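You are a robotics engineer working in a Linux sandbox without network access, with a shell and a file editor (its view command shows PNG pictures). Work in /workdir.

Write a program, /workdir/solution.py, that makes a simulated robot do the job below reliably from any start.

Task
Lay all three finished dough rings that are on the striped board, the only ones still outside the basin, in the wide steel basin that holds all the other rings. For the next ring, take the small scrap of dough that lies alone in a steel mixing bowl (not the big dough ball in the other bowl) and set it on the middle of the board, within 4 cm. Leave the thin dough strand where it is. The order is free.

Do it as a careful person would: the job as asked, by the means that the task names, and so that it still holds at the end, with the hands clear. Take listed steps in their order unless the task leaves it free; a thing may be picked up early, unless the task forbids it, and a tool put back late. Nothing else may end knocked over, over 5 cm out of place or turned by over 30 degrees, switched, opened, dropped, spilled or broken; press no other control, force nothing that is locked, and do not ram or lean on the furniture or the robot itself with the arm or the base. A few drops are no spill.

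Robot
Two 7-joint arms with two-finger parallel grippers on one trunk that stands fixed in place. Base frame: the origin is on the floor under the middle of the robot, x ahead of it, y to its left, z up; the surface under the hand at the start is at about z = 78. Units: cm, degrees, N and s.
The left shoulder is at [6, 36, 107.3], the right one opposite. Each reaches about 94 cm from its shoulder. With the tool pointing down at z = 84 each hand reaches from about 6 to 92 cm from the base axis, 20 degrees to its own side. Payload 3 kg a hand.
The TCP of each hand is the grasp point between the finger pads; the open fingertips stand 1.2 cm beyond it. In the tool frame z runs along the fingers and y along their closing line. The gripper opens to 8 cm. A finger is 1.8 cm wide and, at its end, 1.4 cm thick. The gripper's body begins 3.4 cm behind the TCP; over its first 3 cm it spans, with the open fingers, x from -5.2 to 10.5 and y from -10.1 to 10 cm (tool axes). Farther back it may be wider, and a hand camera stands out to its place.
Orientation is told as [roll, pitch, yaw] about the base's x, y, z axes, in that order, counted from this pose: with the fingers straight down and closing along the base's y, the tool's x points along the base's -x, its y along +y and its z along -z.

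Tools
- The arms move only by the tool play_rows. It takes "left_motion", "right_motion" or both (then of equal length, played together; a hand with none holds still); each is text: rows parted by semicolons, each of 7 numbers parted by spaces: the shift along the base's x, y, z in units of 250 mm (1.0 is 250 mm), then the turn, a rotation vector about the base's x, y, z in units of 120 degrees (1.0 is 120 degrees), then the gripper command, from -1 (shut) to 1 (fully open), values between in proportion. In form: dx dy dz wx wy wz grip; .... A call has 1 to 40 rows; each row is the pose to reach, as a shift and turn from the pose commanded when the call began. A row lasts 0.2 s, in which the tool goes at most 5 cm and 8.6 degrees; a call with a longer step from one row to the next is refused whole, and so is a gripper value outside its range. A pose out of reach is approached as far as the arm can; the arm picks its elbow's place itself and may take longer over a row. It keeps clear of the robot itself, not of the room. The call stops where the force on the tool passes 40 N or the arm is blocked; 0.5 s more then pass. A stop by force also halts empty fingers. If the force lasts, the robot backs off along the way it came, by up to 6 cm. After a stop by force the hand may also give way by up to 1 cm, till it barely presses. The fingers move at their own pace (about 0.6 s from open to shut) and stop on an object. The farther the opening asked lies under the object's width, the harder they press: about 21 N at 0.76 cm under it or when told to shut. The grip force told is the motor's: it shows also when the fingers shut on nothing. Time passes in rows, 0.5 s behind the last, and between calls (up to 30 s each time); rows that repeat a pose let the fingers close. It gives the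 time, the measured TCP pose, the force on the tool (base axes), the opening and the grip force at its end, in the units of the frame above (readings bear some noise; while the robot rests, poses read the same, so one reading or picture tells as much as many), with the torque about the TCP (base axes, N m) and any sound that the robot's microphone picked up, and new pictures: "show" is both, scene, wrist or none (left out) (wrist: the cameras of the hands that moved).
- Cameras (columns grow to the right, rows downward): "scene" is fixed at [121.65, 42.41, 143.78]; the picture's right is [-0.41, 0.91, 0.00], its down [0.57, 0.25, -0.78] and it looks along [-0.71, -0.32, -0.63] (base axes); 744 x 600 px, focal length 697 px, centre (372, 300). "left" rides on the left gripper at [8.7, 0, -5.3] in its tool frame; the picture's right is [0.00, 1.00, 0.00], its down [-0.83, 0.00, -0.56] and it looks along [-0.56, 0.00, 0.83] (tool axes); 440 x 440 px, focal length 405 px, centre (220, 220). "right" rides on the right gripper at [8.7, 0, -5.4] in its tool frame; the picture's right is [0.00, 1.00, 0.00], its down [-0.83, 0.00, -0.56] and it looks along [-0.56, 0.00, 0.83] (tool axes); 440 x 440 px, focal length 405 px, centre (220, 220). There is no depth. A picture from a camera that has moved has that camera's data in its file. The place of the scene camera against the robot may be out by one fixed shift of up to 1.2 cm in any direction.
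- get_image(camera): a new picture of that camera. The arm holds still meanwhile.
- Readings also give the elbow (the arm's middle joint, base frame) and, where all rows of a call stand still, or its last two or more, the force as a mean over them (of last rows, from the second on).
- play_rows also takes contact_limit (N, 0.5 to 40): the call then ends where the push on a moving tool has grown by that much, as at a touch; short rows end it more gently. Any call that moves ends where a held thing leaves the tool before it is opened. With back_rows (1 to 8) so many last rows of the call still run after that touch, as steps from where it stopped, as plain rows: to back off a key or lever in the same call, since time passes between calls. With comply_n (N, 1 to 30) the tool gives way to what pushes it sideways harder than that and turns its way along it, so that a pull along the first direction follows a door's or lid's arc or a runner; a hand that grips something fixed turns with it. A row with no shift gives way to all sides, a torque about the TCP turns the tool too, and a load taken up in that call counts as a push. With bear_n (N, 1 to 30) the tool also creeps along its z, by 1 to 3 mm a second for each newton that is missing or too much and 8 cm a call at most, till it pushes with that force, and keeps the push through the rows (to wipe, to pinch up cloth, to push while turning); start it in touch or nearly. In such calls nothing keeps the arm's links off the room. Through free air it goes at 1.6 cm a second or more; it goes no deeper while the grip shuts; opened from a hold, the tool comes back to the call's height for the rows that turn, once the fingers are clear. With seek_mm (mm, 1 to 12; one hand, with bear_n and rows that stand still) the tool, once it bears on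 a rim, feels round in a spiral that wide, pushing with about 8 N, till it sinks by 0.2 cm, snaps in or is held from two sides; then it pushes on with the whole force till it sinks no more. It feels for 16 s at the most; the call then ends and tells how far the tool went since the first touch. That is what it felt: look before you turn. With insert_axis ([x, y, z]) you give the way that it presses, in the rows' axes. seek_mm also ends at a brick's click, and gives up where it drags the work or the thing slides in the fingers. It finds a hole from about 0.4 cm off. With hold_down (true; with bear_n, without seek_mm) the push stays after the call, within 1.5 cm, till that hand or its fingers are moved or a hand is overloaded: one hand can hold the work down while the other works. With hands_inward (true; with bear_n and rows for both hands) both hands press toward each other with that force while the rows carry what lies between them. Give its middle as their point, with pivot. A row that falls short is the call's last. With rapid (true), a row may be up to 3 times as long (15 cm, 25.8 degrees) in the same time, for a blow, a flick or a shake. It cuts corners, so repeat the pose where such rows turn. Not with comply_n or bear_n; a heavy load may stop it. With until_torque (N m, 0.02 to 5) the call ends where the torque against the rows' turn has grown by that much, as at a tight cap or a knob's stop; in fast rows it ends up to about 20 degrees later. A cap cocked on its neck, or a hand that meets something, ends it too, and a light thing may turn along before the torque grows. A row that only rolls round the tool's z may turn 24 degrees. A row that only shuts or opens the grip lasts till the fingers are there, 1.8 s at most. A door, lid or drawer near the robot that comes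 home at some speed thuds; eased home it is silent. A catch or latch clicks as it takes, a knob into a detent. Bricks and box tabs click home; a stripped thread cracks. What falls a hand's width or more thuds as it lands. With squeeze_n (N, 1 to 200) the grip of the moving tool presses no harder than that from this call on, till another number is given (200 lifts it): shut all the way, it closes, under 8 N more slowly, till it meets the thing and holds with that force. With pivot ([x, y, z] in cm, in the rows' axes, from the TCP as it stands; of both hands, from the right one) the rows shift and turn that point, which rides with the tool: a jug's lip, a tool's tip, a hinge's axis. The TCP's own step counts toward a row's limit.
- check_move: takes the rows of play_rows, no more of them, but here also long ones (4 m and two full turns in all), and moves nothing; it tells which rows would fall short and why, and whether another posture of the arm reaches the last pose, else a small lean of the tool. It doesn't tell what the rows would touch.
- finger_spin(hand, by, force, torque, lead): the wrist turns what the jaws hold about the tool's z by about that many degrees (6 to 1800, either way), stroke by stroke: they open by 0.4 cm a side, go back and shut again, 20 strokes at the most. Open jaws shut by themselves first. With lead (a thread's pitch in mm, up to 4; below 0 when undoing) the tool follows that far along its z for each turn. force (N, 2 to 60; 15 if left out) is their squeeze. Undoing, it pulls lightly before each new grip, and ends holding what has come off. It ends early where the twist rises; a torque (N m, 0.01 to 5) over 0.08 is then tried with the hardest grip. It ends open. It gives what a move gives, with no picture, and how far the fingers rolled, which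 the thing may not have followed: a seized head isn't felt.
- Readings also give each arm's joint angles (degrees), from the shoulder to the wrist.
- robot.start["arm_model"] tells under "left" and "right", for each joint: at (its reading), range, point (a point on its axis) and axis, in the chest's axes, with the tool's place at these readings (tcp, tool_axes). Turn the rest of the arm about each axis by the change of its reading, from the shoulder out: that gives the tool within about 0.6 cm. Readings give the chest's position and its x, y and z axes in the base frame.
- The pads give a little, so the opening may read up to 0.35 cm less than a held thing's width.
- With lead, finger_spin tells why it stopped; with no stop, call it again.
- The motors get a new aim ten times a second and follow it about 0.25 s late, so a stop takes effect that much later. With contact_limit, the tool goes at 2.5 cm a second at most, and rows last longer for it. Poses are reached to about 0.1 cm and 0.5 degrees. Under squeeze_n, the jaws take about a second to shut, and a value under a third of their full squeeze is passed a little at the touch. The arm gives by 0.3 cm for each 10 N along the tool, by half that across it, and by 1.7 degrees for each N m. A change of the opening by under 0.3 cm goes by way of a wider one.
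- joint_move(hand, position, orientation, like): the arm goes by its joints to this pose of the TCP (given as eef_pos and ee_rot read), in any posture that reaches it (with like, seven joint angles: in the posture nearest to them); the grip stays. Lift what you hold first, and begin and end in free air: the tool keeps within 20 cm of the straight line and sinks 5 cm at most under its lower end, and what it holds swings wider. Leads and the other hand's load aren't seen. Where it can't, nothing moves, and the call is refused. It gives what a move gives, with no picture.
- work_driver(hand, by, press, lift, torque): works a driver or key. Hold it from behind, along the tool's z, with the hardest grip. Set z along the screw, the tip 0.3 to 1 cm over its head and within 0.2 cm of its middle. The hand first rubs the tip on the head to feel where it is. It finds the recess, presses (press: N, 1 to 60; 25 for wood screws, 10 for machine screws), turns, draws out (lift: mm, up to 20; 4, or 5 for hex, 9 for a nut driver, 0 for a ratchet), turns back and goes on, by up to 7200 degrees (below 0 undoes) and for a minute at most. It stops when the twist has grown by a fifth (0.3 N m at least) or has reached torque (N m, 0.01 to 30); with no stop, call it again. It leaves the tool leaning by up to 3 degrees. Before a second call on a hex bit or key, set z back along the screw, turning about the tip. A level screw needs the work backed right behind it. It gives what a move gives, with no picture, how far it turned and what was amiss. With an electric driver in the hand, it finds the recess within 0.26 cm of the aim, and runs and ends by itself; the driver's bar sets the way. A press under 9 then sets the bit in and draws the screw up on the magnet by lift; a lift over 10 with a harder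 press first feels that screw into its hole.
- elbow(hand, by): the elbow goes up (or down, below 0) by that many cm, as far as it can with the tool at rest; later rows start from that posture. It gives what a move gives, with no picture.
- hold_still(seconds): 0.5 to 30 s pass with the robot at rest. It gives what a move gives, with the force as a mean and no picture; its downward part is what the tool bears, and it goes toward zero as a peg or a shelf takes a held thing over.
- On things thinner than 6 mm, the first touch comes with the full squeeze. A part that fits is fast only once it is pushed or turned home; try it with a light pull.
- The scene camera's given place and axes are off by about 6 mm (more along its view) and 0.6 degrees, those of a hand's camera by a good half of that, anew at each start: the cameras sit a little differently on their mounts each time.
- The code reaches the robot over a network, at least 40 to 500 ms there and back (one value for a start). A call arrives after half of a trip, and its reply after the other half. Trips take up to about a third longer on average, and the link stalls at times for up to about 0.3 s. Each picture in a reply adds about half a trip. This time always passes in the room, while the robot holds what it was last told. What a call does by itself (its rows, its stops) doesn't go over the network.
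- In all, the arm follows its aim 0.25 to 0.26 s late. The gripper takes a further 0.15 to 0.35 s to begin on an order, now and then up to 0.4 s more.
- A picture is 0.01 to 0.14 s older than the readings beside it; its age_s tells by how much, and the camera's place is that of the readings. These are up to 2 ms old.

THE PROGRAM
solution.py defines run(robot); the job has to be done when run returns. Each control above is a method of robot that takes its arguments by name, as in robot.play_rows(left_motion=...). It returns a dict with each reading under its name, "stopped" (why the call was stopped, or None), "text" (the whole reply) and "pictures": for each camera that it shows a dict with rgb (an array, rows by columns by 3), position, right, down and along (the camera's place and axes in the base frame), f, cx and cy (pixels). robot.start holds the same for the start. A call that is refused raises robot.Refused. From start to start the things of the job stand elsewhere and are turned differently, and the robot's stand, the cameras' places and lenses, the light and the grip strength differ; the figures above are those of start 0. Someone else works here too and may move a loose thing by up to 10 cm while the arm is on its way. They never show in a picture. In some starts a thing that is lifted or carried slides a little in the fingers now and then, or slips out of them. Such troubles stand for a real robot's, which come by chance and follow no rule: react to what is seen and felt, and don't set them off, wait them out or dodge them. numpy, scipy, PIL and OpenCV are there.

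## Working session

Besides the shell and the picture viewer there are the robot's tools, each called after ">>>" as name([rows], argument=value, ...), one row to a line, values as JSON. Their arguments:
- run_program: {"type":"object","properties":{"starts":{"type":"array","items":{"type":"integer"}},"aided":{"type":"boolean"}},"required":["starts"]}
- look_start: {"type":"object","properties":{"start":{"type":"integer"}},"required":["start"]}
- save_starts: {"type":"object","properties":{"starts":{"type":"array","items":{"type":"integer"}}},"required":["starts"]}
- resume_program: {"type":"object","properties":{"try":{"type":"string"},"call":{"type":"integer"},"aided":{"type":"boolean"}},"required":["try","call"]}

Start 0 reads:
clock: 0.0
left_eef_pos: [43.39, 31.72, 113.01]
left_ee_rot: [0.0, 0.0, 0.0]
left_contact_force: [0.3, 0.2, -0.1]
left_wrist_torque: [0.01, 0.02, -0.03]
left_opening: 8.03
left_gripper_force: 0.0
left_joint angles: [3.3, -32.8, 2.8, 141.6, 1.6, 71.2, 5.1]
left_elbow: [-4.23, 36.33, 138.4]
right_eef_pos: [40.87, -4.01, 105.44]
right_ee_rot: [0.0, 0.0, 0.0]
right_contact_force: [-0.9, -0.2, 0.6]
right_wrist_torque: [0.02, -0.04, -0.01]
right_opening: 7.99
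right_gripper_force: 0.0
right_joint angles: [36.6, -11.7, 5.7, 134.3, 1.4, 57.3, 41.5]
right_elbow: [6.9, -34.44, 139.95]
chest position: [0.02, -0.01, 107.29]
chest axes: [[1.0, 0.0, 0.0], [0.0, 1.0, 0.0], [0.0, 0.0, 1.0]]
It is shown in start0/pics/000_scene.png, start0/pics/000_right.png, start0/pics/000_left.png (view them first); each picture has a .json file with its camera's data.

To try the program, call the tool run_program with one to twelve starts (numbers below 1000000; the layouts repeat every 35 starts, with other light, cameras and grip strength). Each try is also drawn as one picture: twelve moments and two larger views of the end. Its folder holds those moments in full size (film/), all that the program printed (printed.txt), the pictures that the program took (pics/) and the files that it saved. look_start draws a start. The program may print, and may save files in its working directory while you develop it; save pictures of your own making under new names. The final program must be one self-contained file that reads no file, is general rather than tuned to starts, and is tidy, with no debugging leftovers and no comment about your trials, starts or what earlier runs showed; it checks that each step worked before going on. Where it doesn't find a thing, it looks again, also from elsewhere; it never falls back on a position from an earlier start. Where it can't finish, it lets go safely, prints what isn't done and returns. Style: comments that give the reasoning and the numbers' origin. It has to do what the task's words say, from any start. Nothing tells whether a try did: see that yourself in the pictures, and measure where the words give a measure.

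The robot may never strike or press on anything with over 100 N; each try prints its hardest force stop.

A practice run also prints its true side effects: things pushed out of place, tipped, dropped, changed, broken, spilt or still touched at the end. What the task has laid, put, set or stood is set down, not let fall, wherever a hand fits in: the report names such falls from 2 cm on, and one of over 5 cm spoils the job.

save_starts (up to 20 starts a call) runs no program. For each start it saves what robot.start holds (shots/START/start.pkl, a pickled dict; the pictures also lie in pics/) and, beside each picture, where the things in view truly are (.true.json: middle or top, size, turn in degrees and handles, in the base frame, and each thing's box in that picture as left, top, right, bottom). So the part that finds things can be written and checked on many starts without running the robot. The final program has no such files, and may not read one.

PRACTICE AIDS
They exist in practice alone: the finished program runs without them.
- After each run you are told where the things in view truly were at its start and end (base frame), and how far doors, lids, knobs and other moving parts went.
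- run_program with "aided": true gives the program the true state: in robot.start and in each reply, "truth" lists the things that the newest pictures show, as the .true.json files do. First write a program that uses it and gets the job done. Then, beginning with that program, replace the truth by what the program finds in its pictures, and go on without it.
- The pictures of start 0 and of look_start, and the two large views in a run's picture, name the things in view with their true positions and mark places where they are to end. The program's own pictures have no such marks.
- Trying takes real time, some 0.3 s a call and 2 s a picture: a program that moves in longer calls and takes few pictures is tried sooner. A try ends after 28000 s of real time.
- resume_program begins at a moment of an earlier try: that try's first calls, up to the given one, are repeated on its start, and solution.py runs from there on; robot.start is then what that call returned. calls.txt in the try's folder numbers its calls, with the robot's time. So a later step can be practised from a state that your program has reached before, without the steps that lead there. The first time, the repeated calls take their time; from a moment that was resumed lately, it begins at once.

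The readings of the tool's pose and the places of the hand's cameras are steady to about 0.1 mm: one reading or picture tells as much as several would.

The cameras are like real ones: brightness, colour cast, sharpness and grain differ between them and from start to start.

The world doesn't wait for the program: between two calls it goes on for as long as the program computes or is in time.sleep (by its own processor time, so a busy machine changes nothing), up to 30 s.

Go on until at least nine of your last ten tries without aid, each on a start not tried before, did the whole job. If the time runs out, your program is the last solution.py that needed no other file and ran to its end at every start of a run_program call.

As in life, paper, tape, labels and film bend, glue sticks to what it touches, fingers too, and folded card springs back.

```bash
cd /workdir; ls -laR . | head -50; cat start0/pics/*.json; nproc; free -g; python3 -c "import cv2, scipy, numpy; print(cv2.__version__, scipy.__version__, numpy.__version__)"; pip list 2>/dev/null
```

```text
.:
total 16
drwxr-xr-x  4 agent agent 4096 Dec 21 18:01 .
drwxr-xr-x 22 root  root  4096 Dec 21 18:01 ..
drwxr-xr-x  2 agent agent 4096 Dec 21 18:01 pics
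drwxr-xr-x  3 agent agent 4096 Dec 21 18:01 start0

./pics:
total 8
drwxr-xr-x 2 agent agent 4096 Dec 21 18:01 .
drwxr-xr-x 4 agent agent 4096 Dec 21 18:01 ..

./start0:
total 12
drwxr-xr-x 3 agent agent 4096 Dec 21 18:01 .
drwxr-xr-x 4 agent agent 4096 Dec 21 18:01 ..
drwxr-xr-x 2 agent agent 4096 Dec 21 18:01 pics

./start0/pics:
total 1164
drwxr-xr-x 2 agent agent   4096 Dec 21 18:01 .
drwxr-xr-x 3 agent agent   4096 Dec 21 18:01 ..
-rw-r--r-- 1 agent agent    191 Jan  1  1970 000_left.json
-rw-r--r-- 1 agent agent 282059 Jan  1  1970 000_left.png
-rw-r--r-- 1 agent agent    195 Jan  1  1970 000_right.json
-rw-r--r-- 1 agent agent 277577 Jan  1  1970 000_right.png
-rw-r--r-- 1 agent agent    197 Jan  1  1970 000_scene.json
-rw-r--r-- 1 agent agent 610002 Jan  1  1970 000_scene.png
{"position": [34.71, 31.76, 118.29], "right": [-0.0, 1.0, -0.0012], "down": [0.8283, 0.0007, 0.5602], "along": [0.5602, -0.001, -0.8283], "f": 405.3, "cx": 220.0, "cy": 220.0, "age_s": 0.053}{"position": [32.15, -3.99, 110.75], "right": [-0.0003, 1.0, -0.0012], "down": [0.8282, 0.0009, 0.5605], "along": [0.5605, -0.0008, -0.8282], "f": 405.3, "cx": 220.0, "cy": 220.0, "age_s": 0.045}{"position": [121.65, 42.41, 143.78], "right": [-0.4055, 0.9141, 0.0], "down": [0.5746, 0.2549, -0.7777], "along": [-0.7109, -0.3154, -0.6286], "f": 697.3, "cx": 372.0, "cy": 300.0, "age_s": 0.098}2
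               total        used        free      shared  buff/cache   available
Mem:               3           0           3           0           0           3
Swap:              0           0           0
4.12.0 1.16.1 2.3.5
```

View /workdir/start0/pics/000_scene.png

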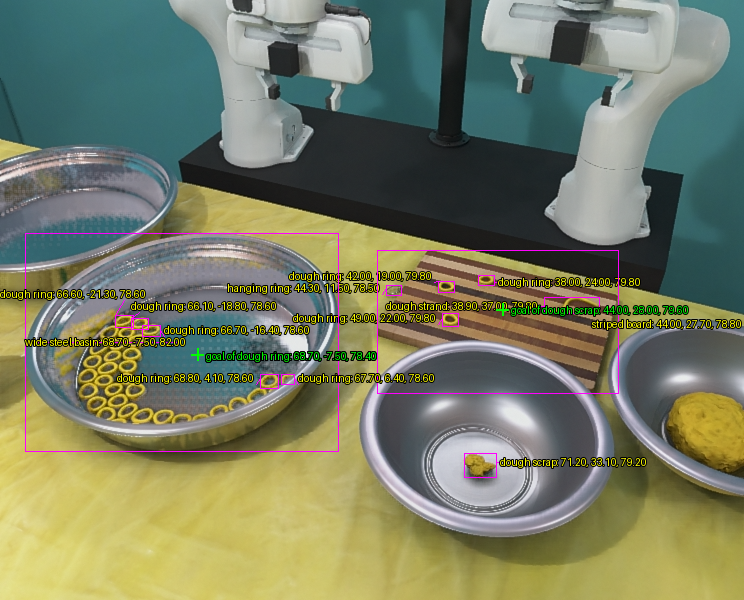

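View /workdir/start0/pics/000_right.png

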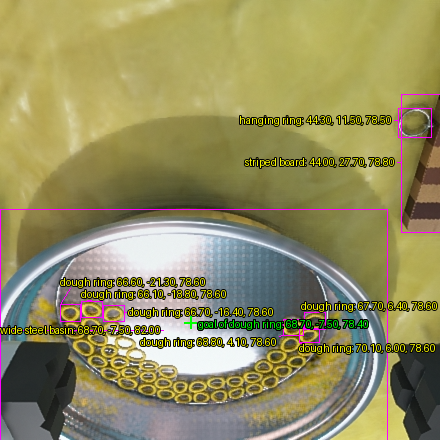

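View /workdir/start0/pics/000_left.png

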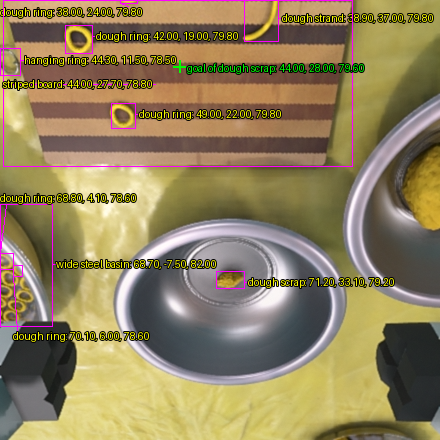

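>>> save_starts(starts=[0,1,2,3,4,5,6,7,8,9,10,11,12,13,14,15,16,17,18,19])

```text
shots/0: start.pkl, pics/000_scene.true.json, pics/000_right.true.json, pics/000_left.true.json
shots/1: start.pkl, pics/000_scene.true.json, pics/000_right.true.json, pics/000_left.true.json
shots/2: start.pkl, pics/000_scene.true.json, pics/000_right.true.json, pics/000_left.true.json
shots/3: start.pkl, pics/000_scene.true.json, pics/000_right.true.json, pics/000_left.true.json
shots/4: start.pkl, pics/000_scene.true.json, pics/000_right.true.json, pics/000_left.true.json
shots/5: start.pkl, pics/000_scene.true.json, pics/000_right.true.json, pics/000_left.true.json
shots/6: start.pkl, pics/000_scene.true.json, pics/000_right.true.json, pics/000_left.true.json
shots/7: start.pkl, pics/000_scene.true.json, pics/000_right.true.json, pics/000_left.true.json
shots/8: start.pkl, pics/000_scene.true.json, pics/000_right.true.json, pics/000_left.true.json
shots/9: start.pkl, pics/000_scene.true.json, pics/000_right.true.json, pics/000_left.true.json
shots/10: start.pkl, pics/000_scene.true.json, pics/000_right.true.json, pics/000_left.true.json
shots/11: start.pkl, pics/000_scene.true.json, pics/000_right.true.json, pics/000_left.true.json
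shots/12: start.pkl, pics/000_scene.true.json, pics/000_right.true.json, pics/000_left.true.json
shots/13: start.pkl, pics/000_scene.true.json, pics/000_right.true.json, pics/000_left.true.json
shots/14: start.pkl, pics/000_scene.true.json, pics/000_right.true.json, pics/000_left.true.json
shots/15: start.pkl, pics/000_scene.true.json, pics/000_right.true.json, pics/000_left.true.json
shots/16: start.pkl, pics/000_scene.true.json, pics/000_right.true.json, pics/000_left.true.json
shots/17: start.pkl, pics/000_scene.true.json, pics/000_right.true.json, pics/000_left.true.json
shots/18: start.pkl, pics/000_scene.true.json, pics/000_right.true.json, pics/000_left.true.json
shots/19: start.pkl, pics/000_scene.true.json, pics/000_right.true.json, pics/000_left.true.json
```

```bash
cd /workdir; ls -R shots/0; cat shots/0/pics/000_scene.true.json; echo; python3 -c "
import pickle
d=pickle.load(open('shots/0/start.pkl','rb'))
for k,v in d.items():
    if k=='pictures':
        for c,p in v.items(): print(c,{a:(b if a!='rgb' else b.shape) for a,b in p.items()})
    else: print(k,repr(v))
"
```

```text
shots/0:
pics
start.pkl

shots/0/pics:
000_left.json
000_left.png
000_left.true.json
000_right.json
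000_right.png
000_right.true.json
000_scene.json
000_scene.png
000_scene.true.json
{"time_s": 0.0, "things": [{"name": "dough scrap", "centre": [71.2, 33.1, 79.2], "corners": [[70.2, 32.8, 79.3], [71.4, 31.4, 79.2], [72.6, 33.5, 78.8], [70.9, 34.9, 79.2]], "top_z": 80.1, "box": [464, 453, 496, 477]}, {"name": "striped board", "top": [44.0, 28.0, 79.6], "size": [27.0, 18.0], "yaw": 90.0}, {"name": "dough ring", "centre": [42.0, 19.0, 79.8], "corners": [[41.0, 18.5, 80.0], [42.7, 18.1, 79.6], [43.0, 19.5, 79.6], [41.3, 19.9, 79.6]], "top_z": 80.0, "box": [438, 281, 454, 292]}, {"name": "basin", "top": [68.7, -7.5, 78.4], "size": [23.4, 23.4], "yaw": 90.0}, {"name": "dough ring", "centre": [49.0, 22.0, 79.8], "corners": [[48.2, 22.7, 79.6], [48.3, 21.0, 79.6], [50.1, 21.6, 79.6], [49.7, 22.9, 79.6]], "top_z": 80.0, "box": [442, 313, 458, 326]}, {"name": "dough ring", "centre": [38.0, 24.0, 79.8], "corners": [[36.8, 24.2, 79.6], [38.1, 22.9, 79.6], [39.1, 23.8, 79.6], [38.3, 25.1, 79.6]], "top_z": 80.0, "box": [478, 275, 494, 285]}, {"name": "hanging ring", "centre": [44.3, 11.5, 78.5], "moves": "turns", "axis": [-1.0, 0.0, 0.0], "pivot": [44.3, 12.6, 78.8], "now": -0.4, "shut_open": [-1.0, 100.0], "box": [386, 285, 401, 295]}, {"name": "dough strand", "centre": [38.9, 37.0, 79.8], "corners": [[36.9, 38.8, 79.8], [41.6, 33.8, 79.8], [42.0, 33.8, 79.8], [37.5, 40.7, 79.8]], "top_z": 80.0, "box": [544, 297, 599, 313]}, {"name": "striped board", "centre": [44.0, 27.7, 78.8], "size": [30.6, 21.0, 1.6], "yaw": 90.0, "tilt": 0, "foot_top_z": [78.0, 79.6], "box": [377, 250, 618, 393]}, {"name": "wide steel basin", "centre": [68.7, -7.5, 82.0], "size": [39.1, 39.1, 7.9], "yaw": 90.0, "tilt": 0, "foot_top_z": [78.0, 85.9], "box": [25, 233, 338, 451]}, {"name": "dough ring", "centre":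 [66.7, -16.4, 78.6], "corners": [[65.5, -16.2, 78.8], [66.9, -17.5, 78.8], [67.8, -16.6, 78.8], [66.5, -15.3, 78.8]], "top_z": 78.8, "box": [142, 325, 160, 336]}, {"name": "dough ring", "centre": [67.7, 6.4, 78.6], "corners": [[66.8, 5.7, 78.8], [68.2, 5.5, 78.8], [68.6, 7.2, 78.8], [66.7, 7.1, 78.8]], "top_z": 78.8, "box": [281, 374, 294, 384]}, {"name": "dough ring", "centre": [68.8, 4.1, 78.6], "corners": [[67.8, 3.3, 78.8], [69.8, 3.3, 78.8], [69.7, 4.8, 78.8], [68.2, 5.0, 78.8]], "top_z": 78.8, "box": [260, 374, 278, 388]}, {"name": "dough ring", "centre": [66.1, -18.8, 78.6], "corners": [[65.1, -18.5, 78.8], [65.7, -19.8, 78.8], [67.2, -19.1, 78.8], [66.6, -17.8, 78.8]], "top_z": 78.8, "box": [131, 318, 148, 329]}, {"name": "dough ring", "centre": [70.1, 6.0, 78.6], "corners": [[69.0, 6.4, 78.8], [70.0, 5.0, 78.8], [71.2, 5.6, 78.8], [70.2, 7.0, 78.8]], "top_z": 78.8}, {"name": "dough ring", "centre": [66.6, -21.3, 78.6], "corners": [[65.6, -21.7, 78.8], [67.4, -22.2, 78.8], [67.6, -20.8, 78.8], [65.8, -20.4, 78.8]], "top_z": 78.8, "box": [115, 315, 133, 327]}]}
stopped None
text 'clock: 0.0\nleft_eef_pos: [43.39, 31.72, 113.01]\nleft_ee_rot: [0.0, 0.0, 0.0]\nleft_contact_force: [0.3, 0.2, -0.1]\nleft_wrist_torque: [0.01, 0.02, -0.03]\nleft_opening: 8.03\nleft_gripper_force: 0.0\nleft_joint angles: [3.3, -32.8, 2.8, 141.6, 1.6, 71.2, 5.1]\nleft_elbow: [-4.23, 36.33, 138.4]\nright_eef_pos: [40.87, -4.01, 105.44]\nright_ee_rot: [0.0, 0.0, 0.0]\nright_contact_force: [-0.9, -0.2, 0.6]\nright_wrist_torque: [0.02, -0.04, -0.01]\nright_opening: 7.99\nright_gripper_force: 0.0\nright_joint angles: [36.6, -11.7, 5.7, 134.3, 1.4, 57.3, 41.5]\nright_elbow: [6.9, -34.44, 139.95]\nchest position: [0.02, -0.01, 107.29]\nchest axes: [[1.0, 0.0, 0.0], [0.0, 1.0, 0.0], [0.0, 0.0, 1.0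]]'
clock 0.0
left_eef_pos [43.39, 31.72, 113.01]
left_ee_rot [0.0, 0.0, 0.0]
left_contact_force [0.3, 0.2, -0.1]
left_wrist_torque [0.01, 0.02, -0.03]
left_opening 8.03
left_gripper_force 0.0
left_joint angles [3.3, -32.8, 2.8, 141.6, 1.6, 71.2, 5.1]
left_elbow [-4.23, 36.33, 138.4]
right_eef_pos [40.87, -4.01, 105.44]
right_ee_rot [0.0, 0.0, 0.0]
right_contact_force [-0.9, -0.2, 0.6]
right_wrist_torque [0.02, -0.04, -0.01]
right_opening 7.99
right_gripper_force 0.0
right_joint angles [36.6, -11.7, 5.7, 134.3, 1.4, 57.3, 41.5]
right_elbow [6.9, -34.44, 139.95]
chest position [0.02, -0.01, 107.29]
chest axes [[1.0, 0.0, 0.0], [0.0, 1.0, 0.0], [0.0, 0.0, 1.0]]
scene {'position': array([121.65,  42.41, 143.78]), 'right': array([-0.4055,  0.9141,  0.    ]), 'down': array([ 0.5746,  0.2549, -0.7777]), 'along': array([-0.7109, -0.3154, -0.6286]), 'f': 697.3, 'cx': 372.0, 'cy': 300.0, 'age_s': 0.098, 'rgb': (600, 744, 3)}
right {'position': array([ 32.15,  -3.99, 110.75]), 'right': array([-3.0e-04,  1.0e+00, -1.2e-03]), 'down': array([0.8282, 0.0009, 0.5605]), 'along': array([ 5.605e-01, -8.000e-04, -8.282e-01]), 'f': 405.3, 'cx': 220.0, 'cy': 220.0, 'age_s': 0.045, 'rgb': (440, 440, 3)}
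left {'position': array([ 34.71,  31.76, 118.29]), 'right': array([-0.    ,  1.    , -0.0012]), 'down': array([8.283e-01, 7.000e-04, 5.602e-01]), 'along': array([ 0.5602, -0.001 , -0.8283]), 'f': 405.3, 'cx': 220.0, 'cy': 220.0, 'age_s': 0.053, 'rgb': (440, 440, 3)}
arm_model {'left': {'at': [3.25, -32.79, 2.77, 141.61, 1.59, 71.15, 5.07], 'range': [[-164.0, 164.0], [-99.0, 99.0], [-164.0, 164.0], [6.0, 174.0], [-164.0, 164.0], [-33.0, 179.0], [-209.0, 119.0]], 'point': [[6.0, 36.0, 0.0], [6.0, 36.0, 0.0], [-11.09, 36.97, 26.57], [-4.19, 36.18, 31.03], [34.64, 32.5, 26.43], [34.64, 32.5, 26.43], [43.41, 31.73, 15.73]], 'axis': [[0.0, 0.0, -1.0], [0.0568, 0.9984, 0.0], [0.5407, -0.0307, -0.8407], [0.0973, 0.9949, 0.0262], [-0.9427, 0.0837, 0.3231], [0.0884, 0.9961, 0.0], [0.0, 0.0, 1.0]], 'slides': [False, False, False, False, False, False, False], 'tcp': [43.41, 31.73, 5.73], 'tool_axes': [[-1.0, 0.0, 0.0], [0.0, 1.0, 0.0], [0.0, 0.0, -1.0]]}, 'right': {'at': [36.59, -11.66, 5.75, 134.26, 1.38, 57.35, 41.48], 'range': [[-164.0, 164.0], [-99.0, 99.0], [-164.0, 164.0], [6.0, 174.0], [-164.0, 164.0], [-33.0, 179.0], [-209.0, 119.0]], 'point': [[6.0, -36.0, 0.0], [6.0, -36.0, 0.0], [0.87, -39.81, 30.95], [6.83, -34.35, 32.61], [34.26, -9.84, 18.84], [34.26, -9.84, 18.84], [40.85, -4.01, 8.14]], 'axis': [[0.0, 0.0, 1.0], [-0.5961, 0.8029, 0.0], [-0.1623, -0.1205, 0.9794], [-0.6718, 0.7404, -0.0202], [0.6308, 0.5577, -0.5395], [-0.6623, 0.7492, 0.0], [0.0001, 0.0, -1.0]], 'slides': [False, False, False, False, False, False, False], 'tcp': [40.86, -4.01, -1.86], 'tool_axes': [[-1.0, 0.0, -0.0001], [0.0, 1.0, 0.0], [0.0001, 0.0, -1.0]]}}
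```

>>> save_starts(starts=[20,21,22,23,24,25,26,27,28,29,30,31,32,33,34,35,36,37,38,39])

```text
shots/20: start.pkl, pics/000_scene.true.json, pics/000_right.true.json, pics/000_left.true.json
shots/21: start.pkl, pics/000_scene.true.json, pics/000_right.true.json, pics/000_left.true.json
shots/22: start.pkl, pics/000_scene.true.json, pics/000_right.true.json, pics/000_left.true.json
shots/23: start.pkl, pics/000_scene.true.json, pics/000_right.true.json, pics/000_left.true.json
shots/24: start.pkl, pics/000_scene.true.json, pics/000_right.true.json, pics/000_left.true.json
shots/25: start.pkl, pics/000_scene.true.json, pics/000_right.true.json, pics/000_left.true.json
shots/26: start.pkl, pics/000_scene.true.json, pics/000_right.true.json, pics/000_left.true.json
shots/27: start.pkl, pics/000_scene.true.json, pics/000_right.true.json, pics/000_left.true.json
shots/28: start.pkl, pics/000_scene.true.json, pics/000_right.true.json, pics/000_left.true.json
shots/29: start.pkl, pics/000_scene.true.json, pics/000_right.true.json, pics/000_left.true.json
shots/30: start.pkl, pics/000_scene.true.json, pics/000_right.true.json, pics/000_left.true.json
shots/31: start.pkl, pics/000_scene.true.json, pics/000_right.true.json, pics/000_left.true.json
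shots/32: start.pkl, pics/000_scene.true.json, pics/000_right.true.json, pics/000_left.true.json
shots/33: start.pkl, pics/000_scene.true.json, pics/000_right.true.json, pics/000_left.true.json
shots/34: start.pkl, pics/000_scene.true.json, pics/000_right.true.json, pics/000_left.true.json
shots/35: start.pkl, pics/000_scene.true.json, pics/000_right.true.json, pics/000_left.true.json
shots/36: start.pkl, pics/000_scene.true.json, pics/000_right.true.json, pics/000_left.true.json
shots/37: start.pkl, pics/000_scene.true.json, pics/000_right.true.json, pics/000_left.true.json
shots/38: start.pkl, pics/000_scene.true.json, pics/000_right.true.json, pics/000_left.true.json
shots/39: start.pkl, pics/000_scene.true.json, pics/000_right.true.json, pics/000_left.true.json
```

```bash
cd /workdir; mkdir -p dev; cat > dev/mont.py <<'E'
import pickle,sys,numpy as np,cv2
def load(s): return pickle.load(open(f'/workdir/shots/{s}/start.pkl','rb'))
if __name__=='__main__':
    cam=sys.argv[1]; a=int(sys.argv[2]); b=int(sys.argv[3]); n=int(sys.argv[4]); sc=float(sys.argv[5])
    ims=[]
    for s in range(a,b):
        im=load(s)[cam]['rgb'][:,:,::-1].copy()
        im=cv2.resize(im,None,fx=sc,fy=sc,interpolation=cv2.INTER_AREA)
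        cv2.putText(im,str(s),(5,20),0,0.7,(0,0,255),2); ims.append(im)
    while len(ims)%n: ims.append(ims[0]*0)
    cv2.imwrite(f'/workdir/dev/m_{cam}_{a}.png',np.vstack([np.hstack(ims[i:i+n]) for i in range(0,len(ims),n)]))
E
python3 dev/mont.py scene 0 12 3 0.8; python3 dev/mont.py scene 12 24 3 0.8;python3 dev/mont.py scene 24 36 3 0.8; python3 dev/mont.py left 0 20 5 0.8
```

```text
Traceback (most recent call last):
  File "/workdir/dev/mont.py", line 7, in <module>
    im=load(s)[cam]['rgb'][:,:,::-1].copy()
       ~~~~~~~^^^^^
KeyError: 'scene'
Traceback (most recent call last):
  File "/workdir/dev/mont.py", line 7, in <module>
    im=load(s)[cam]['rgb'][:,:,::-1].copy()
       ~~~~~~~^^^^^
KeyError: 'scene'
Traceback (most recent call last):
  File "/workdir/dev/mont.py", line 7, in <module>
    im=load(s)[cam]['rgb'][:,:,::-1].copy()
       ~~~~~~~^^^^^
KeyError: 'scene'
Traceback (most recent call last):
  File "/workdir/dev/mont.py", line 7, in <module>
    im=load(s)[cam]['rgb'][:,:,::-1].copy()
       ~~~~~~~^^^^^
KeyError: 'left'
```

```bash
cd /workdir; sed -i "s/load(s)\[cam\]/load(s)['pictures'][cam]/" dev/mont.py
python3 dev/mont.py scene 0 12 3 0.8; python3 dev/mont.py scene 12 24 3 0.8;python3 dev/mont.py scene 24 36 3 0.8; python3 dev/mont.py left 0 20 5 0.8
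```

```text
(no output)
```

View /workdir/dev/m_scene_0.png

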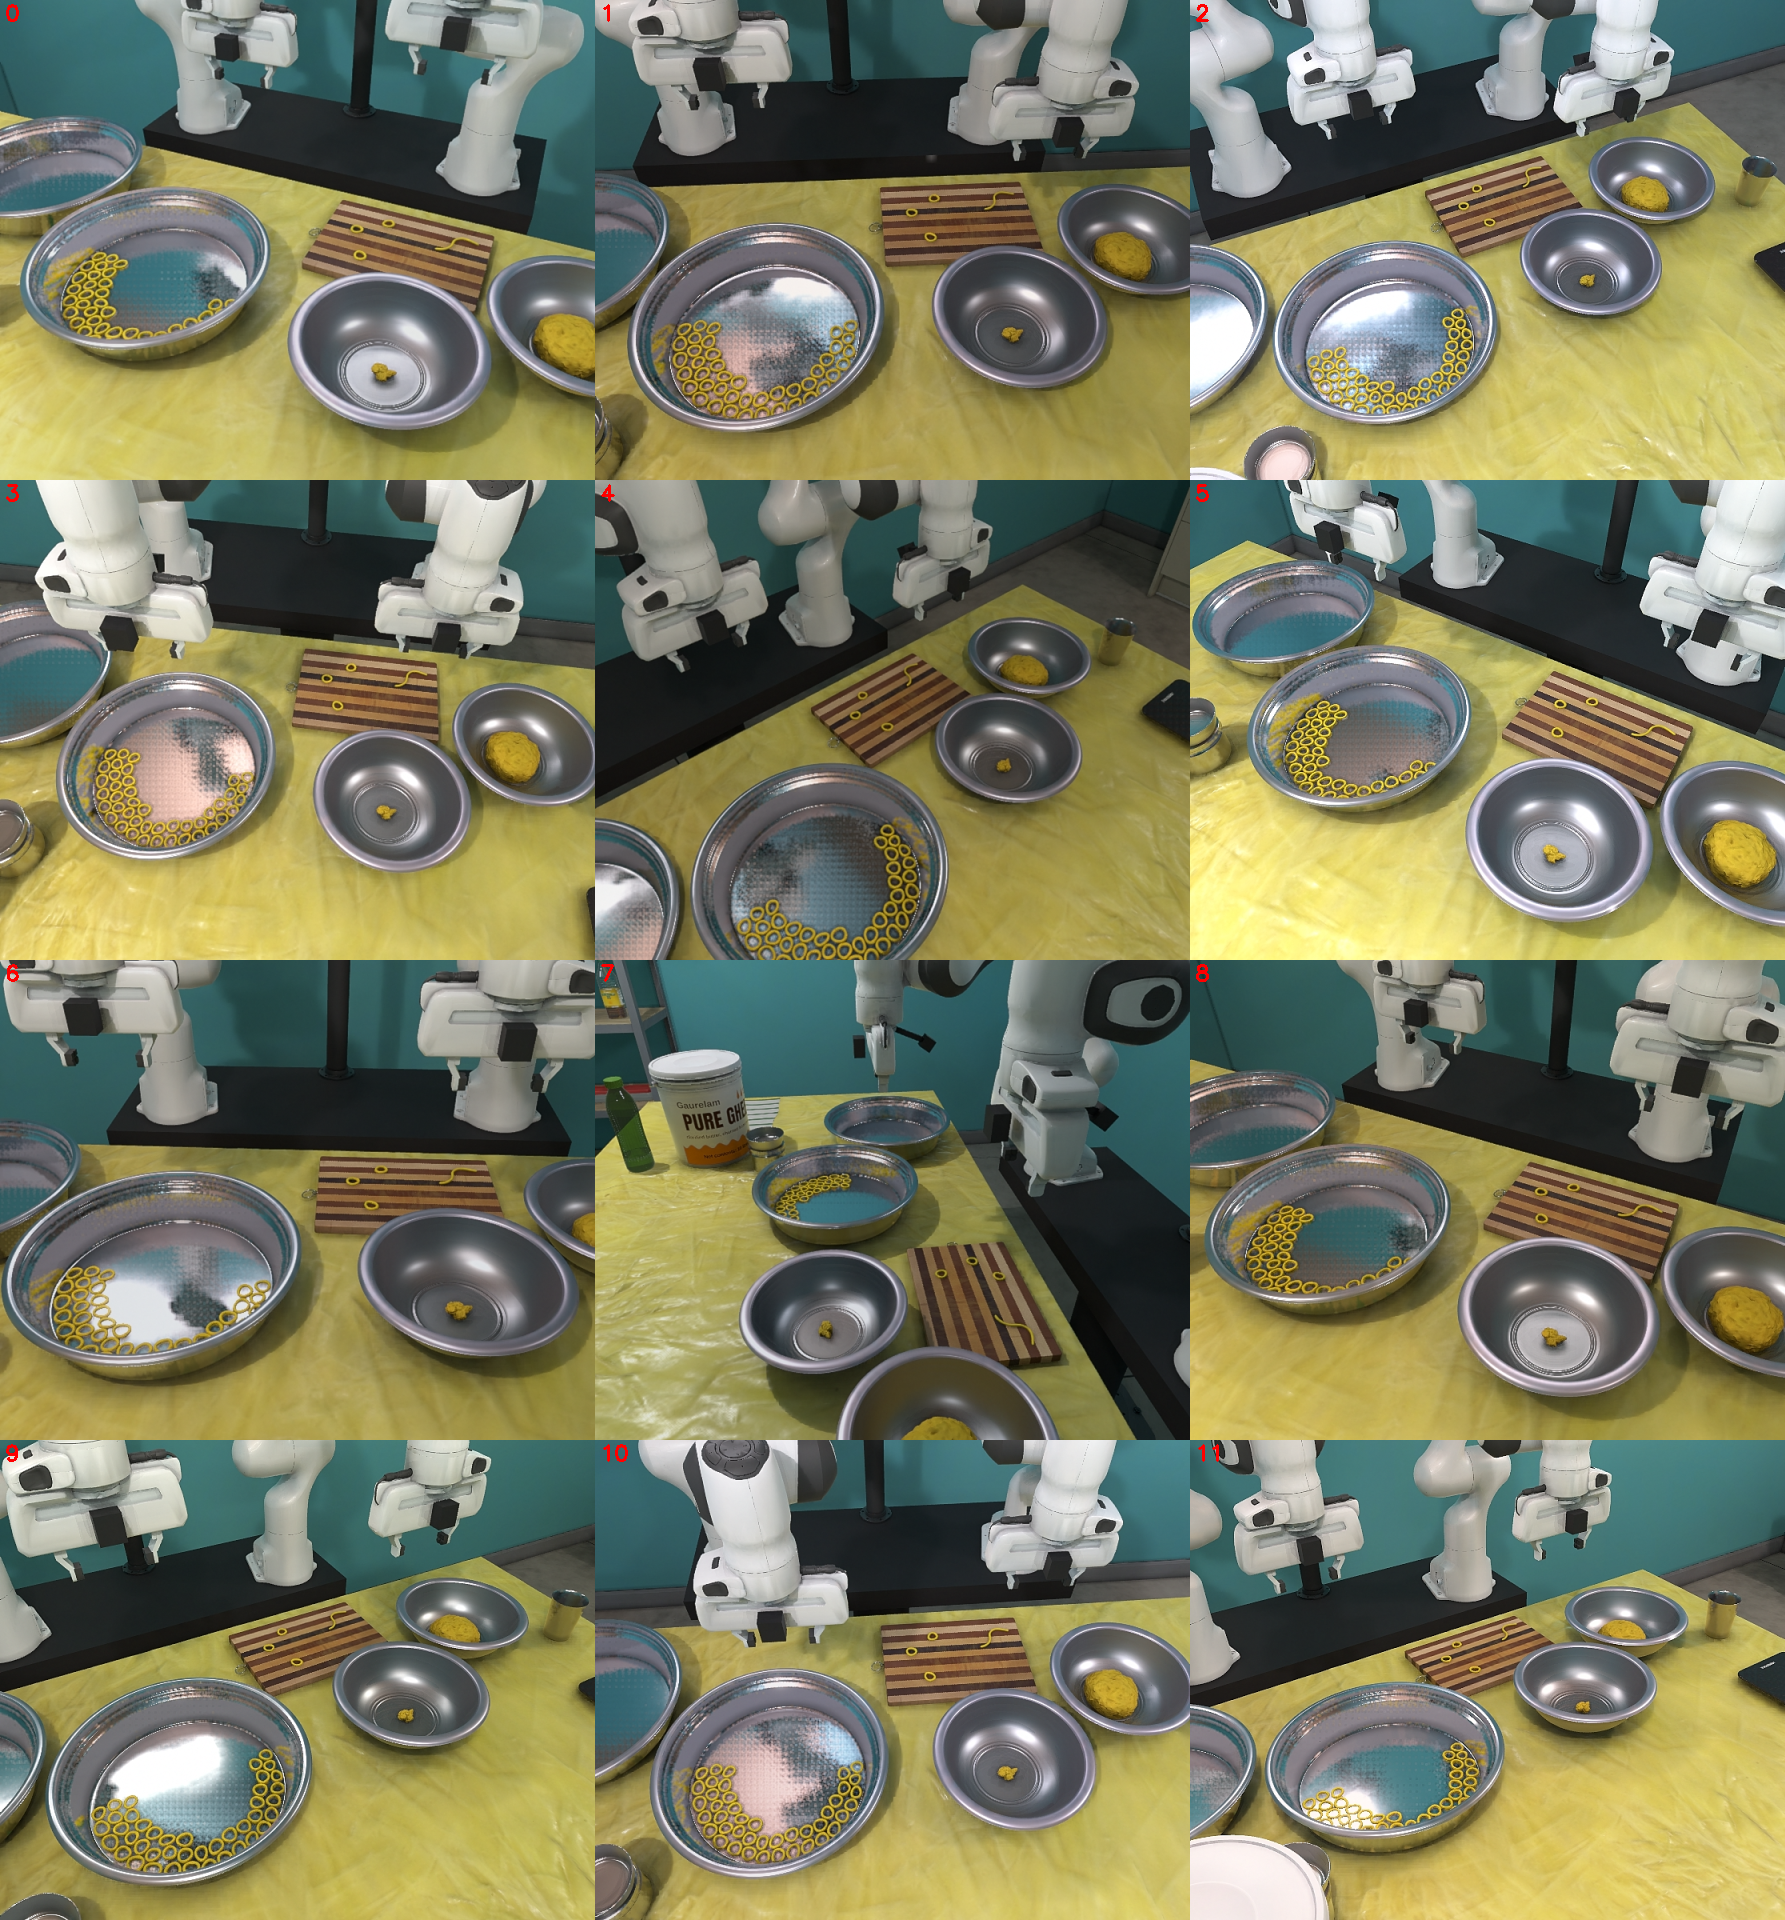

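```bash
cd /workdir; cat > dev/tab.py <<'E'
import json,pickle,sys
for s in range(40):
    T={}
    seen=set()
    for c in ['scene','left','right']:
        for t in json.load(open(f'shots/{s}/pics/000_{c}.true.json'))['things']:
            k=(t['name'],tuple(t.get('centre',t.get('top'))))
            if k in seen: continue
            seen.add(k); T.setdefault(t['name'],[]).append(t)
    d=pickle.load(open(f'shots/{s}/start.pkl','rb'))
    b=[t for t in T['striped board'] if 'top' in t][0]
    w=T['wide steel basin'][0]
    rings=[t['centre'] for t in T['dough ring'] if t['centre'][2]>b['top'][2]]
    print(s,'board',b['top'],b['yaw'],'basin',w['centre'],w['yaw'],'scrap',T['dough scrap'][0]['centre'],'rings',[r[:2] for r in rings],'L',[round(v) for v in d['left_eef_pos']],d['left_ee_rot'],'R',[round(v) for v in d['right_eef_pos']], set(T)-{'striped board','wide steel basin','dough ring','dough scrap','basin','hanging ring','dough strand'}, d['chest position'][2])
E
python3 dev/tab.py
```

```text
0 board [44.0, 28.0, 79.6] 90.0 basin [68.7, -7.5, 82.0] 90.0 scrap [71.2, 33.1, 79.2] rings [[42.0, 19.0], [49.0, 22.0], [38.0, 24.0]] L [43, 32, 113] [0.0, 0.0, 0.0] R [41, -4, 105] set() 107.29
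1 board [44.0, 23.0, 79.6] 90.0 basin [68.7, -12.5, 82.0] 90.0 scrap [71.2, 28.1, 79.2] rings [[42.0, 14.0], [49.0, 17.0], [38.0, 19.0]] L [55, 33, 104] [0.0, 0.0, 0.0] R [51, -15, 112] {'dough ball', 'steel mixing bowl'} 107.29
2 board [44.0, 13.0, 79.6] 90.0 basin [68.7, -22.5, 82.0] 90.0 scrap [71.2, 18.1, 79.2] rings [[42.0, 4.0], [49.0, 7.0], [38.0, 9.0]] L [65, 21, 112] [0.0, 0.0, 0.0] R [49, -17, 113] {'dough ball', 'steel mixing bowl'} 107.31
3 board [44.0, 18.0, 79.6] 90.0 basin [68.7, -17.5, 82.0] 90.0 scrap [71.2, 23.1, 79.2] rings [[42.0, 9.0], [49.0, 12.0], [38.0, 14.0]] L [55, 26, 106] [0.0, 0.0, 0.0] R [68, -15, 113] {'dough ball', 'steel mixing bowl'} 107.31
4 board [44.0, 28.0, 79.6] 90.0 basin [68.7, -7.5, 82.0] 90.0 scrap [71.2, 33.1, 79.2] rings [[42.0, 19.0], [49.0, 22.0], [38.0, 24.0]] L [50, 34, 105] [0.0, 0.0, 0.0] R [41, -6, 109] {'dough ball', 'steel mixing bowl'} 107.3
5 board [44.0, 23.0, 79.6] 90.0 basin [68.7, -12.5, 82.0] 90.0 scrap [71.2, 28.1, 79.2] rings [[42.0, 14.0], [49.0, 17.0], [38.0, 19.0]] L [46, 36, 106] [0.0, 0.0, 0.1] R [58, -18, 108] {'dough ball', 'steel mixing bowl'} 107.31
6 board [44.0, 13.0, 79.6] 90.0 basin [68.7, -22.5, 82.0] 90.0 scrap [71.2, 18.1, 79.2] rings [[42.0, 4.0], [49.0, 7.0], [38.0, 9.0]] L [61, 20, 107] [0.0, 0.0, 0.0] R [60, -27, 109] {'steel mixing bowl'} 107.31
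7 board [44.0, 18.0, 79.6] 90.0 basin [68.7, -17.5, 82.0] 90.0 scrap [71.2, 23.1, 79.2] rings [[42.0, 9.0], [49.0, 12.0], [38.0, 14.0]] L [43, 28, 112] [0.0, 0.0, 0.0] R [58, -13, 111] set() 107.3
8 board [44.0, 28.0, 79.6] 90.0 basin [68.7, -7.5, 82.0] 90.0 scrap [71.2, 33.1, 79.2] rings [[42.0, 19.0], [49.0, 22.0], [38.0, 24.0]] L [53, 41, 109] [0.0, 0.0, 0.0] R [41, -4, 105] {'dough ball', 'steel mixing bowl'} 107.3
9 board [44.0, 23.0, 79.6] 90.0 basin [68.7, -12.5, 82.0] 90.0 scrap [71.2, 28.1, 79.2] rings [[42.0, 14.0], [49.0, 17.0], [38.0, 19.0]] L [60, 35, 107] [0.0, 0.0, 0.0] R [58, -14, 114] {'dough ball', 'steel mixing bowl'} 107.31
10 board [44.0, 13.0, 79.6] 90.0 basin [68.7, -22.5, 82.0] 90.0 scrap [71.2, 18.1, 79.2] rings [[42.0, 4.0], [49.0, 7.0], [38.0, 9.0]] L [49, 25, 104] [0.0, 0.0, 0.1] R [60, -18, 106] {'dough ball', 'steel mixing bowl'} 107.31
11 board [44.0, 18.0, 79.6] 90.0 basin [68.7, -17.5, 82.0] 90.0 scrap [71.2, 23.1, 79.2] rings [[42.0, 9.0], [49.0, 12.0], [38.0, 14.0]] L [58, 26, 107] [0.0, 0.0, 0.0] R [49, -20, 109] {'dough ball', 'steel mixing bowl'} 107.3
12 board [44.0, 23.0, 79.6] 90.0 basin [68.7, -12.5, 82.0] 90.0 scrap [71.2, 28.1, 79.2] rings [[42.0, 14.0], [49.0, 17.0], [38.0, 19.0]] L [52, 38, 108] [0.0, 0.0, 0.0] R [41, -6, 109] {'dough ball', 'steel mixing bowl'} 107.29
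13 board [44.0, 13.0, 79.6] 90.0 basin [68.7, -22.5, 82.0] 90.0 scrap [71.2, 18.1, 79.2] rings [[42.0, 4.0], [49.0, 7.0], [38.0, 9.0]] L [62, 31, 105] [0.0, 0.0, 0.0] R [61, -18, 113] {'dough ball', 'steel mixing bowl'} 107.3
14 board [44.0, 18.0, 79.6] 90.0 basin [68.7, -17.5, 82.0] 90.0 scrap [71.2, 23.1, 79.2] rings [[42.0, 9.0], [49.0, 12.0], [38.0, 14.0]] L [60, 27, 111] [0.0, 0.0, 0.0] R [49, -18, 105] {'steel mixing bowl'} 107.3
15 board [44.0, 13.0, 79.6] 90.0 basin [68.7, -22.5, 82.0] 90.0 scrap [71.2, 18.1, 79.2] rings [[42.0, 4.0], [49.0, 7.0], [38.0, 9.0]] L [52, 18, 110] [0.0, 0.0, 0.0] R [61, -26, 106] set() 107.29
16 board [44.0, 18.0, 79.6] 90.0 basin [68.7, -17.5, 82.0] 90.0 scrap [71.2, 23.1, 79.2] rings [[42.0, 9.0], [49.0, 12.0], [38.0, 14.0]] L [52, 27, 105] [0.0, 0.0, 0.0] R [52, -17, 109] {'dough ball', 'steel mixing bowl'} 107.29
17 board [44.0, 13.0, 79.6] 90.0 basin [68.7, -22.5, 82.0] 90.0 scrap [71.2, 18.1, 79.2] rings [[42.0, 4.0], [49.0, 7.0], [38.0, 9.0]] L [64, 25, 105] [0.0, 0.0, 0.0] R [46, -24, 108] {'dough ball', 'steel mixing bowl'} 107.3
18 board [44.0, 18.0, 79.6] 90.0 basin [68.7, -17.5, 82.0] 90.0 scrap [71.2, 23.1, 79.2] rings [[42.0, 9.0], [49.0, 12.0], [38.0, 14.0]] L [58, 35, 110] [0.0, 0.0, 0.0] R [59, -12, 110] {'dough ball', 'steel mixing bowl'} 107.29
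19 board [44.0, 13.0, 79.6] 90.0 basin [68.7, -22.5, 82.0] 90.0 scrap [71.2, 18.1, 79.2] rings [[42.0, 4.0], [49.0, 7.0], [38.0, 9.0]] L [62, 29, 114] [0.0, 0.0, 0.0] R [59, -24, 111] {'steel mixing bowl'} 107.29
20 board [44.0, 18.0, 79.6] 90.0 basin [68.7, -17.5, 82.0] 90.0 scrap [71.2, 23.1, 79.2] rings [[42.0, 9.0], [49.0, 12.0], [38.0, 14.0]] L [58, 27, 108] [0.0, 0.0, 0.0] R [51, -15, 111] {'dough ball', 'steel mixing bowl'} 107.31
21 board [44.0, 13.0, 79.6] 90.0 basin [68.7, -22.5, 82.0] 90.0 scrap [71.2, 18.1, 79.2] rings [[42.0, 4.0], [49.0, 7.0], [38.0, 9.0]] L [57, 24, 113] [0.0, 0.0, 0.0] R [49, -24, 112] {'dough ball', 'steel mixing bowl'} 107.3
22 board [44.0, 18.0, 79.6] 90.0 basin [68.7, -17.5, 82.0] 90.0 scrap [71.2, 23.1, 79.2] rings [[42.0, 9.0], [49.0, 12.0], [38.0, 14.0]] L [51, 23, 114] [0.0, 0.0, 0.0] R [50, -17, 107] set() 107.3
23 board [44.0, 13.0, 79.6] 90.0 basin [68.7, -22.5, 82.0] 90.0 scrap [71.2, 18.1, 79.2] rings [[42.0, 4.0], [49.0, 7.0], [38.0, 9.0]] L [54, 22, 110] [0.0, 0.0, 0.0] R [56, -20, 114] {'dough ball', 'steel mixing bowl'} 107.29
24 board [44.0, 18.0, 79.6] 90.0 basin [68.7, -17.5, 82.0] 90.0 scrap [71.2, 23.1, 79.2] rings [[42.0, 9.0], [49.0, 12.0], [38.0, 14.0]] L [59, 29, 110] [0.0, 0.0, 0.0] R [57, -17, 111] {'dough ball', 'steel mixing bowl'} 107.3
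25 board [44.0, 13.0, 79.6] 90.0 basin [68.7, -22.5, 82.0] 90.0 scrap [71.2, 18.1, 79.2] rings [[42.0, 4.0], [49.0, 7.0], [38.0, 9.0]] L [50, 21, 108] [0.0, 0.0, 0.0] R [54, -25, 108] {'steel mixing bowl'} 107.3
26 board [44.0, 18.0, 79.6] 90.0 basin [68.7, -17.5, 82.0] 90.0 scrap [71.2, 23.1, 79.2] rings [[42.0, 9.0], [49.0, 12.0], [38.0, 14.0]] L [54, 33, 112] [0.0, 0.0, 0.0] R [50, -16, 109] {'dough ball', 'steel mixing bowl'} 107.29
27 board [44.0, 18.0, 79.6] 90.0 basin [68.7, -17.5, 82.0] 90.0 scrap [71.2, 23.1, 79.2] rings [[42.0, 9.0], [49.0, 12.0], [38.0, 14.0]] L [63, 28, 108] [0.0, 0.0, 0.0] R [51, -19, 109] {'dough ball', 'steel mixing bowl'} 107.31
28 board [44.0, 18.0, 79.6] 90.0 basin [68.7, -17.5, 82.0] 90.0 scrap [71.2, 23.1, 79.2] rings [[42.0, 9.0], [49.0, 12.0], [38.0, 14.0]] L [47, 27, 105] [0.0, 0.0, 0.0] R [54, -17, 107] {'dough ball', 'steel mixing bowl'} 107.3
29 board [44.0, 18.0, 79.6] 90.0 basin [68.7, -17.5, 82.0] 90.0 scrap [71.2, 23.1, 79.2] rings [[42.0, 9.0], [49.0, 12.0], [38.0, 14.0]] L [58, 34, 111] [0.0, 0.0, 0.0] R [59, -15, 113] {'dough ball', 'steel mixing bowl'} 107.28
30 board [44.0, 18.0, 79.6] 90.0 basin [68.7, -17.5, 82.0] 90.0 scrap [71.2, 23.1, 79.2] rings [[42.0, 9.0], [49.0, 12.0], [38.0, 14.0]] L [52, 34, 112] [0.0, 0.0, 0.0] R [49, -19, 106] {'dough ball', 'steel mixing bowl'} 107.3
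31 board [44.0, 18.0, 79.6] 90.0 basin [68.7, -17.5, 82.0] 90.0 scrap [71.2, 23.1, 79.2] rings [[42.0, 9.0], [49.0, 12.0], [38.0, 14.0]] L [54, 30, 104] [0.0, 0.0, 0.0] R [49, -20, 105] {'dough ball', 'steel mixing bowl'} 107.31
32 board [44.0, 18.0, 79.6] 90.0 basin [68.7, -17.5, 82.0] 90.0 scrap [71.2, 23.1, 79.2] rings [[42.0, 9.0], [49.0, 12.0], [38.0, 14.0]] L [62, 31, 108] [0.0, 0.0, 0.0] R [64, -19, 113] {'dough ball', 'steel mixing bowl'} 107.31
33 board [44.0, 18.0, 79.6] 90.0 basin [68.7, -17.5, 82.0] 90.0 scrap [71.2, 23.1, 79.2] rings [[42.0, 9.0], [49.0, 12.0], [38.0, 14.0]] L [52, 29, 114] [0.0, 0.0, 0.0] R [51, -13, 111] {'dough ball', 'steel mixing bowl'} 107.28
34 board [44.0, 18.0, 79.6] 90.0 basin [68.7, -17.5, 82.0] 90.0 scrap [71.2, 23.1, 79.2] rings [[42.0, 9.0], [49.0, 12.0], [38.0, 14.0]] L [61, 26, 109] [0.0, 0.0, 0.0] R [61, -25, 114] {'dough ball', 'steel mixing bowl'} 107.33
35 board [44.0, 28.0, 79.6] 90.0 basin [68.7, -7.5, 82.0] 90.0 scrap [71.2, 33.1, 79.2] rings [[42.0, 19.0], [49.0, 22.0], [38.0, 24.0]] L [49, 42, 106] [0.0, 0.0, 0.0] R [64, -15, 113] {'dough ball', 'steel mixing bowl'} 107.32
36 board [44.0, 23.0, 79.6] 90.0 basin [68.7, -12.5, 82.0] 90.0 scrap [71.2, 28.1, 79.2] rings [[42.0, 14.0], [49.0, 17.0], [38.0, 19.0]] L [55, 36, 106] [0.0, 0.0, 0.0] R [51, -16, 112] {'dough ball', 'steel mixing bowl'} 107.29
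37 board [44.0, 13.0, 79.6] 90.0 basin [68.7, -22.5, 82.0] 90.0 scrap [71.2, 18.1, 79.2] rings [[42.0, 4.0], [49.0, 7.0], [38.0, 9.0]] L [62, 31, 109] [0.0, 0.0, 0.0] R [66, -21, 106] {'steel mixing bowl'} 107.28
38 board [44.0, 18.0, 79.6] 90.0 basin [68.7, -17.5, 82.0] 90.0 scrap [71.2, 23.1, 79.2] rings [[42.0, 9.0], [49.0, 12.0], [38.0, 14.0]] L [49, 25, 111] [0.0, 0.0, 0.0] R [52, -18, 110] {'steel mixing bowl'} 107.28
39 board [44.0, 28.0, 79.6] 90.0 basin [68.7, -7.5, 82.0] 90.0 scrap [71.2, 33.1, 79.2] rings [[42.0, 19.0], [49.0, 22.0], [38.0, 24.0]] L [52, 41, 109] [0.0, 0.0, 0.0] R [64, -13, 108] set() 107.29
```

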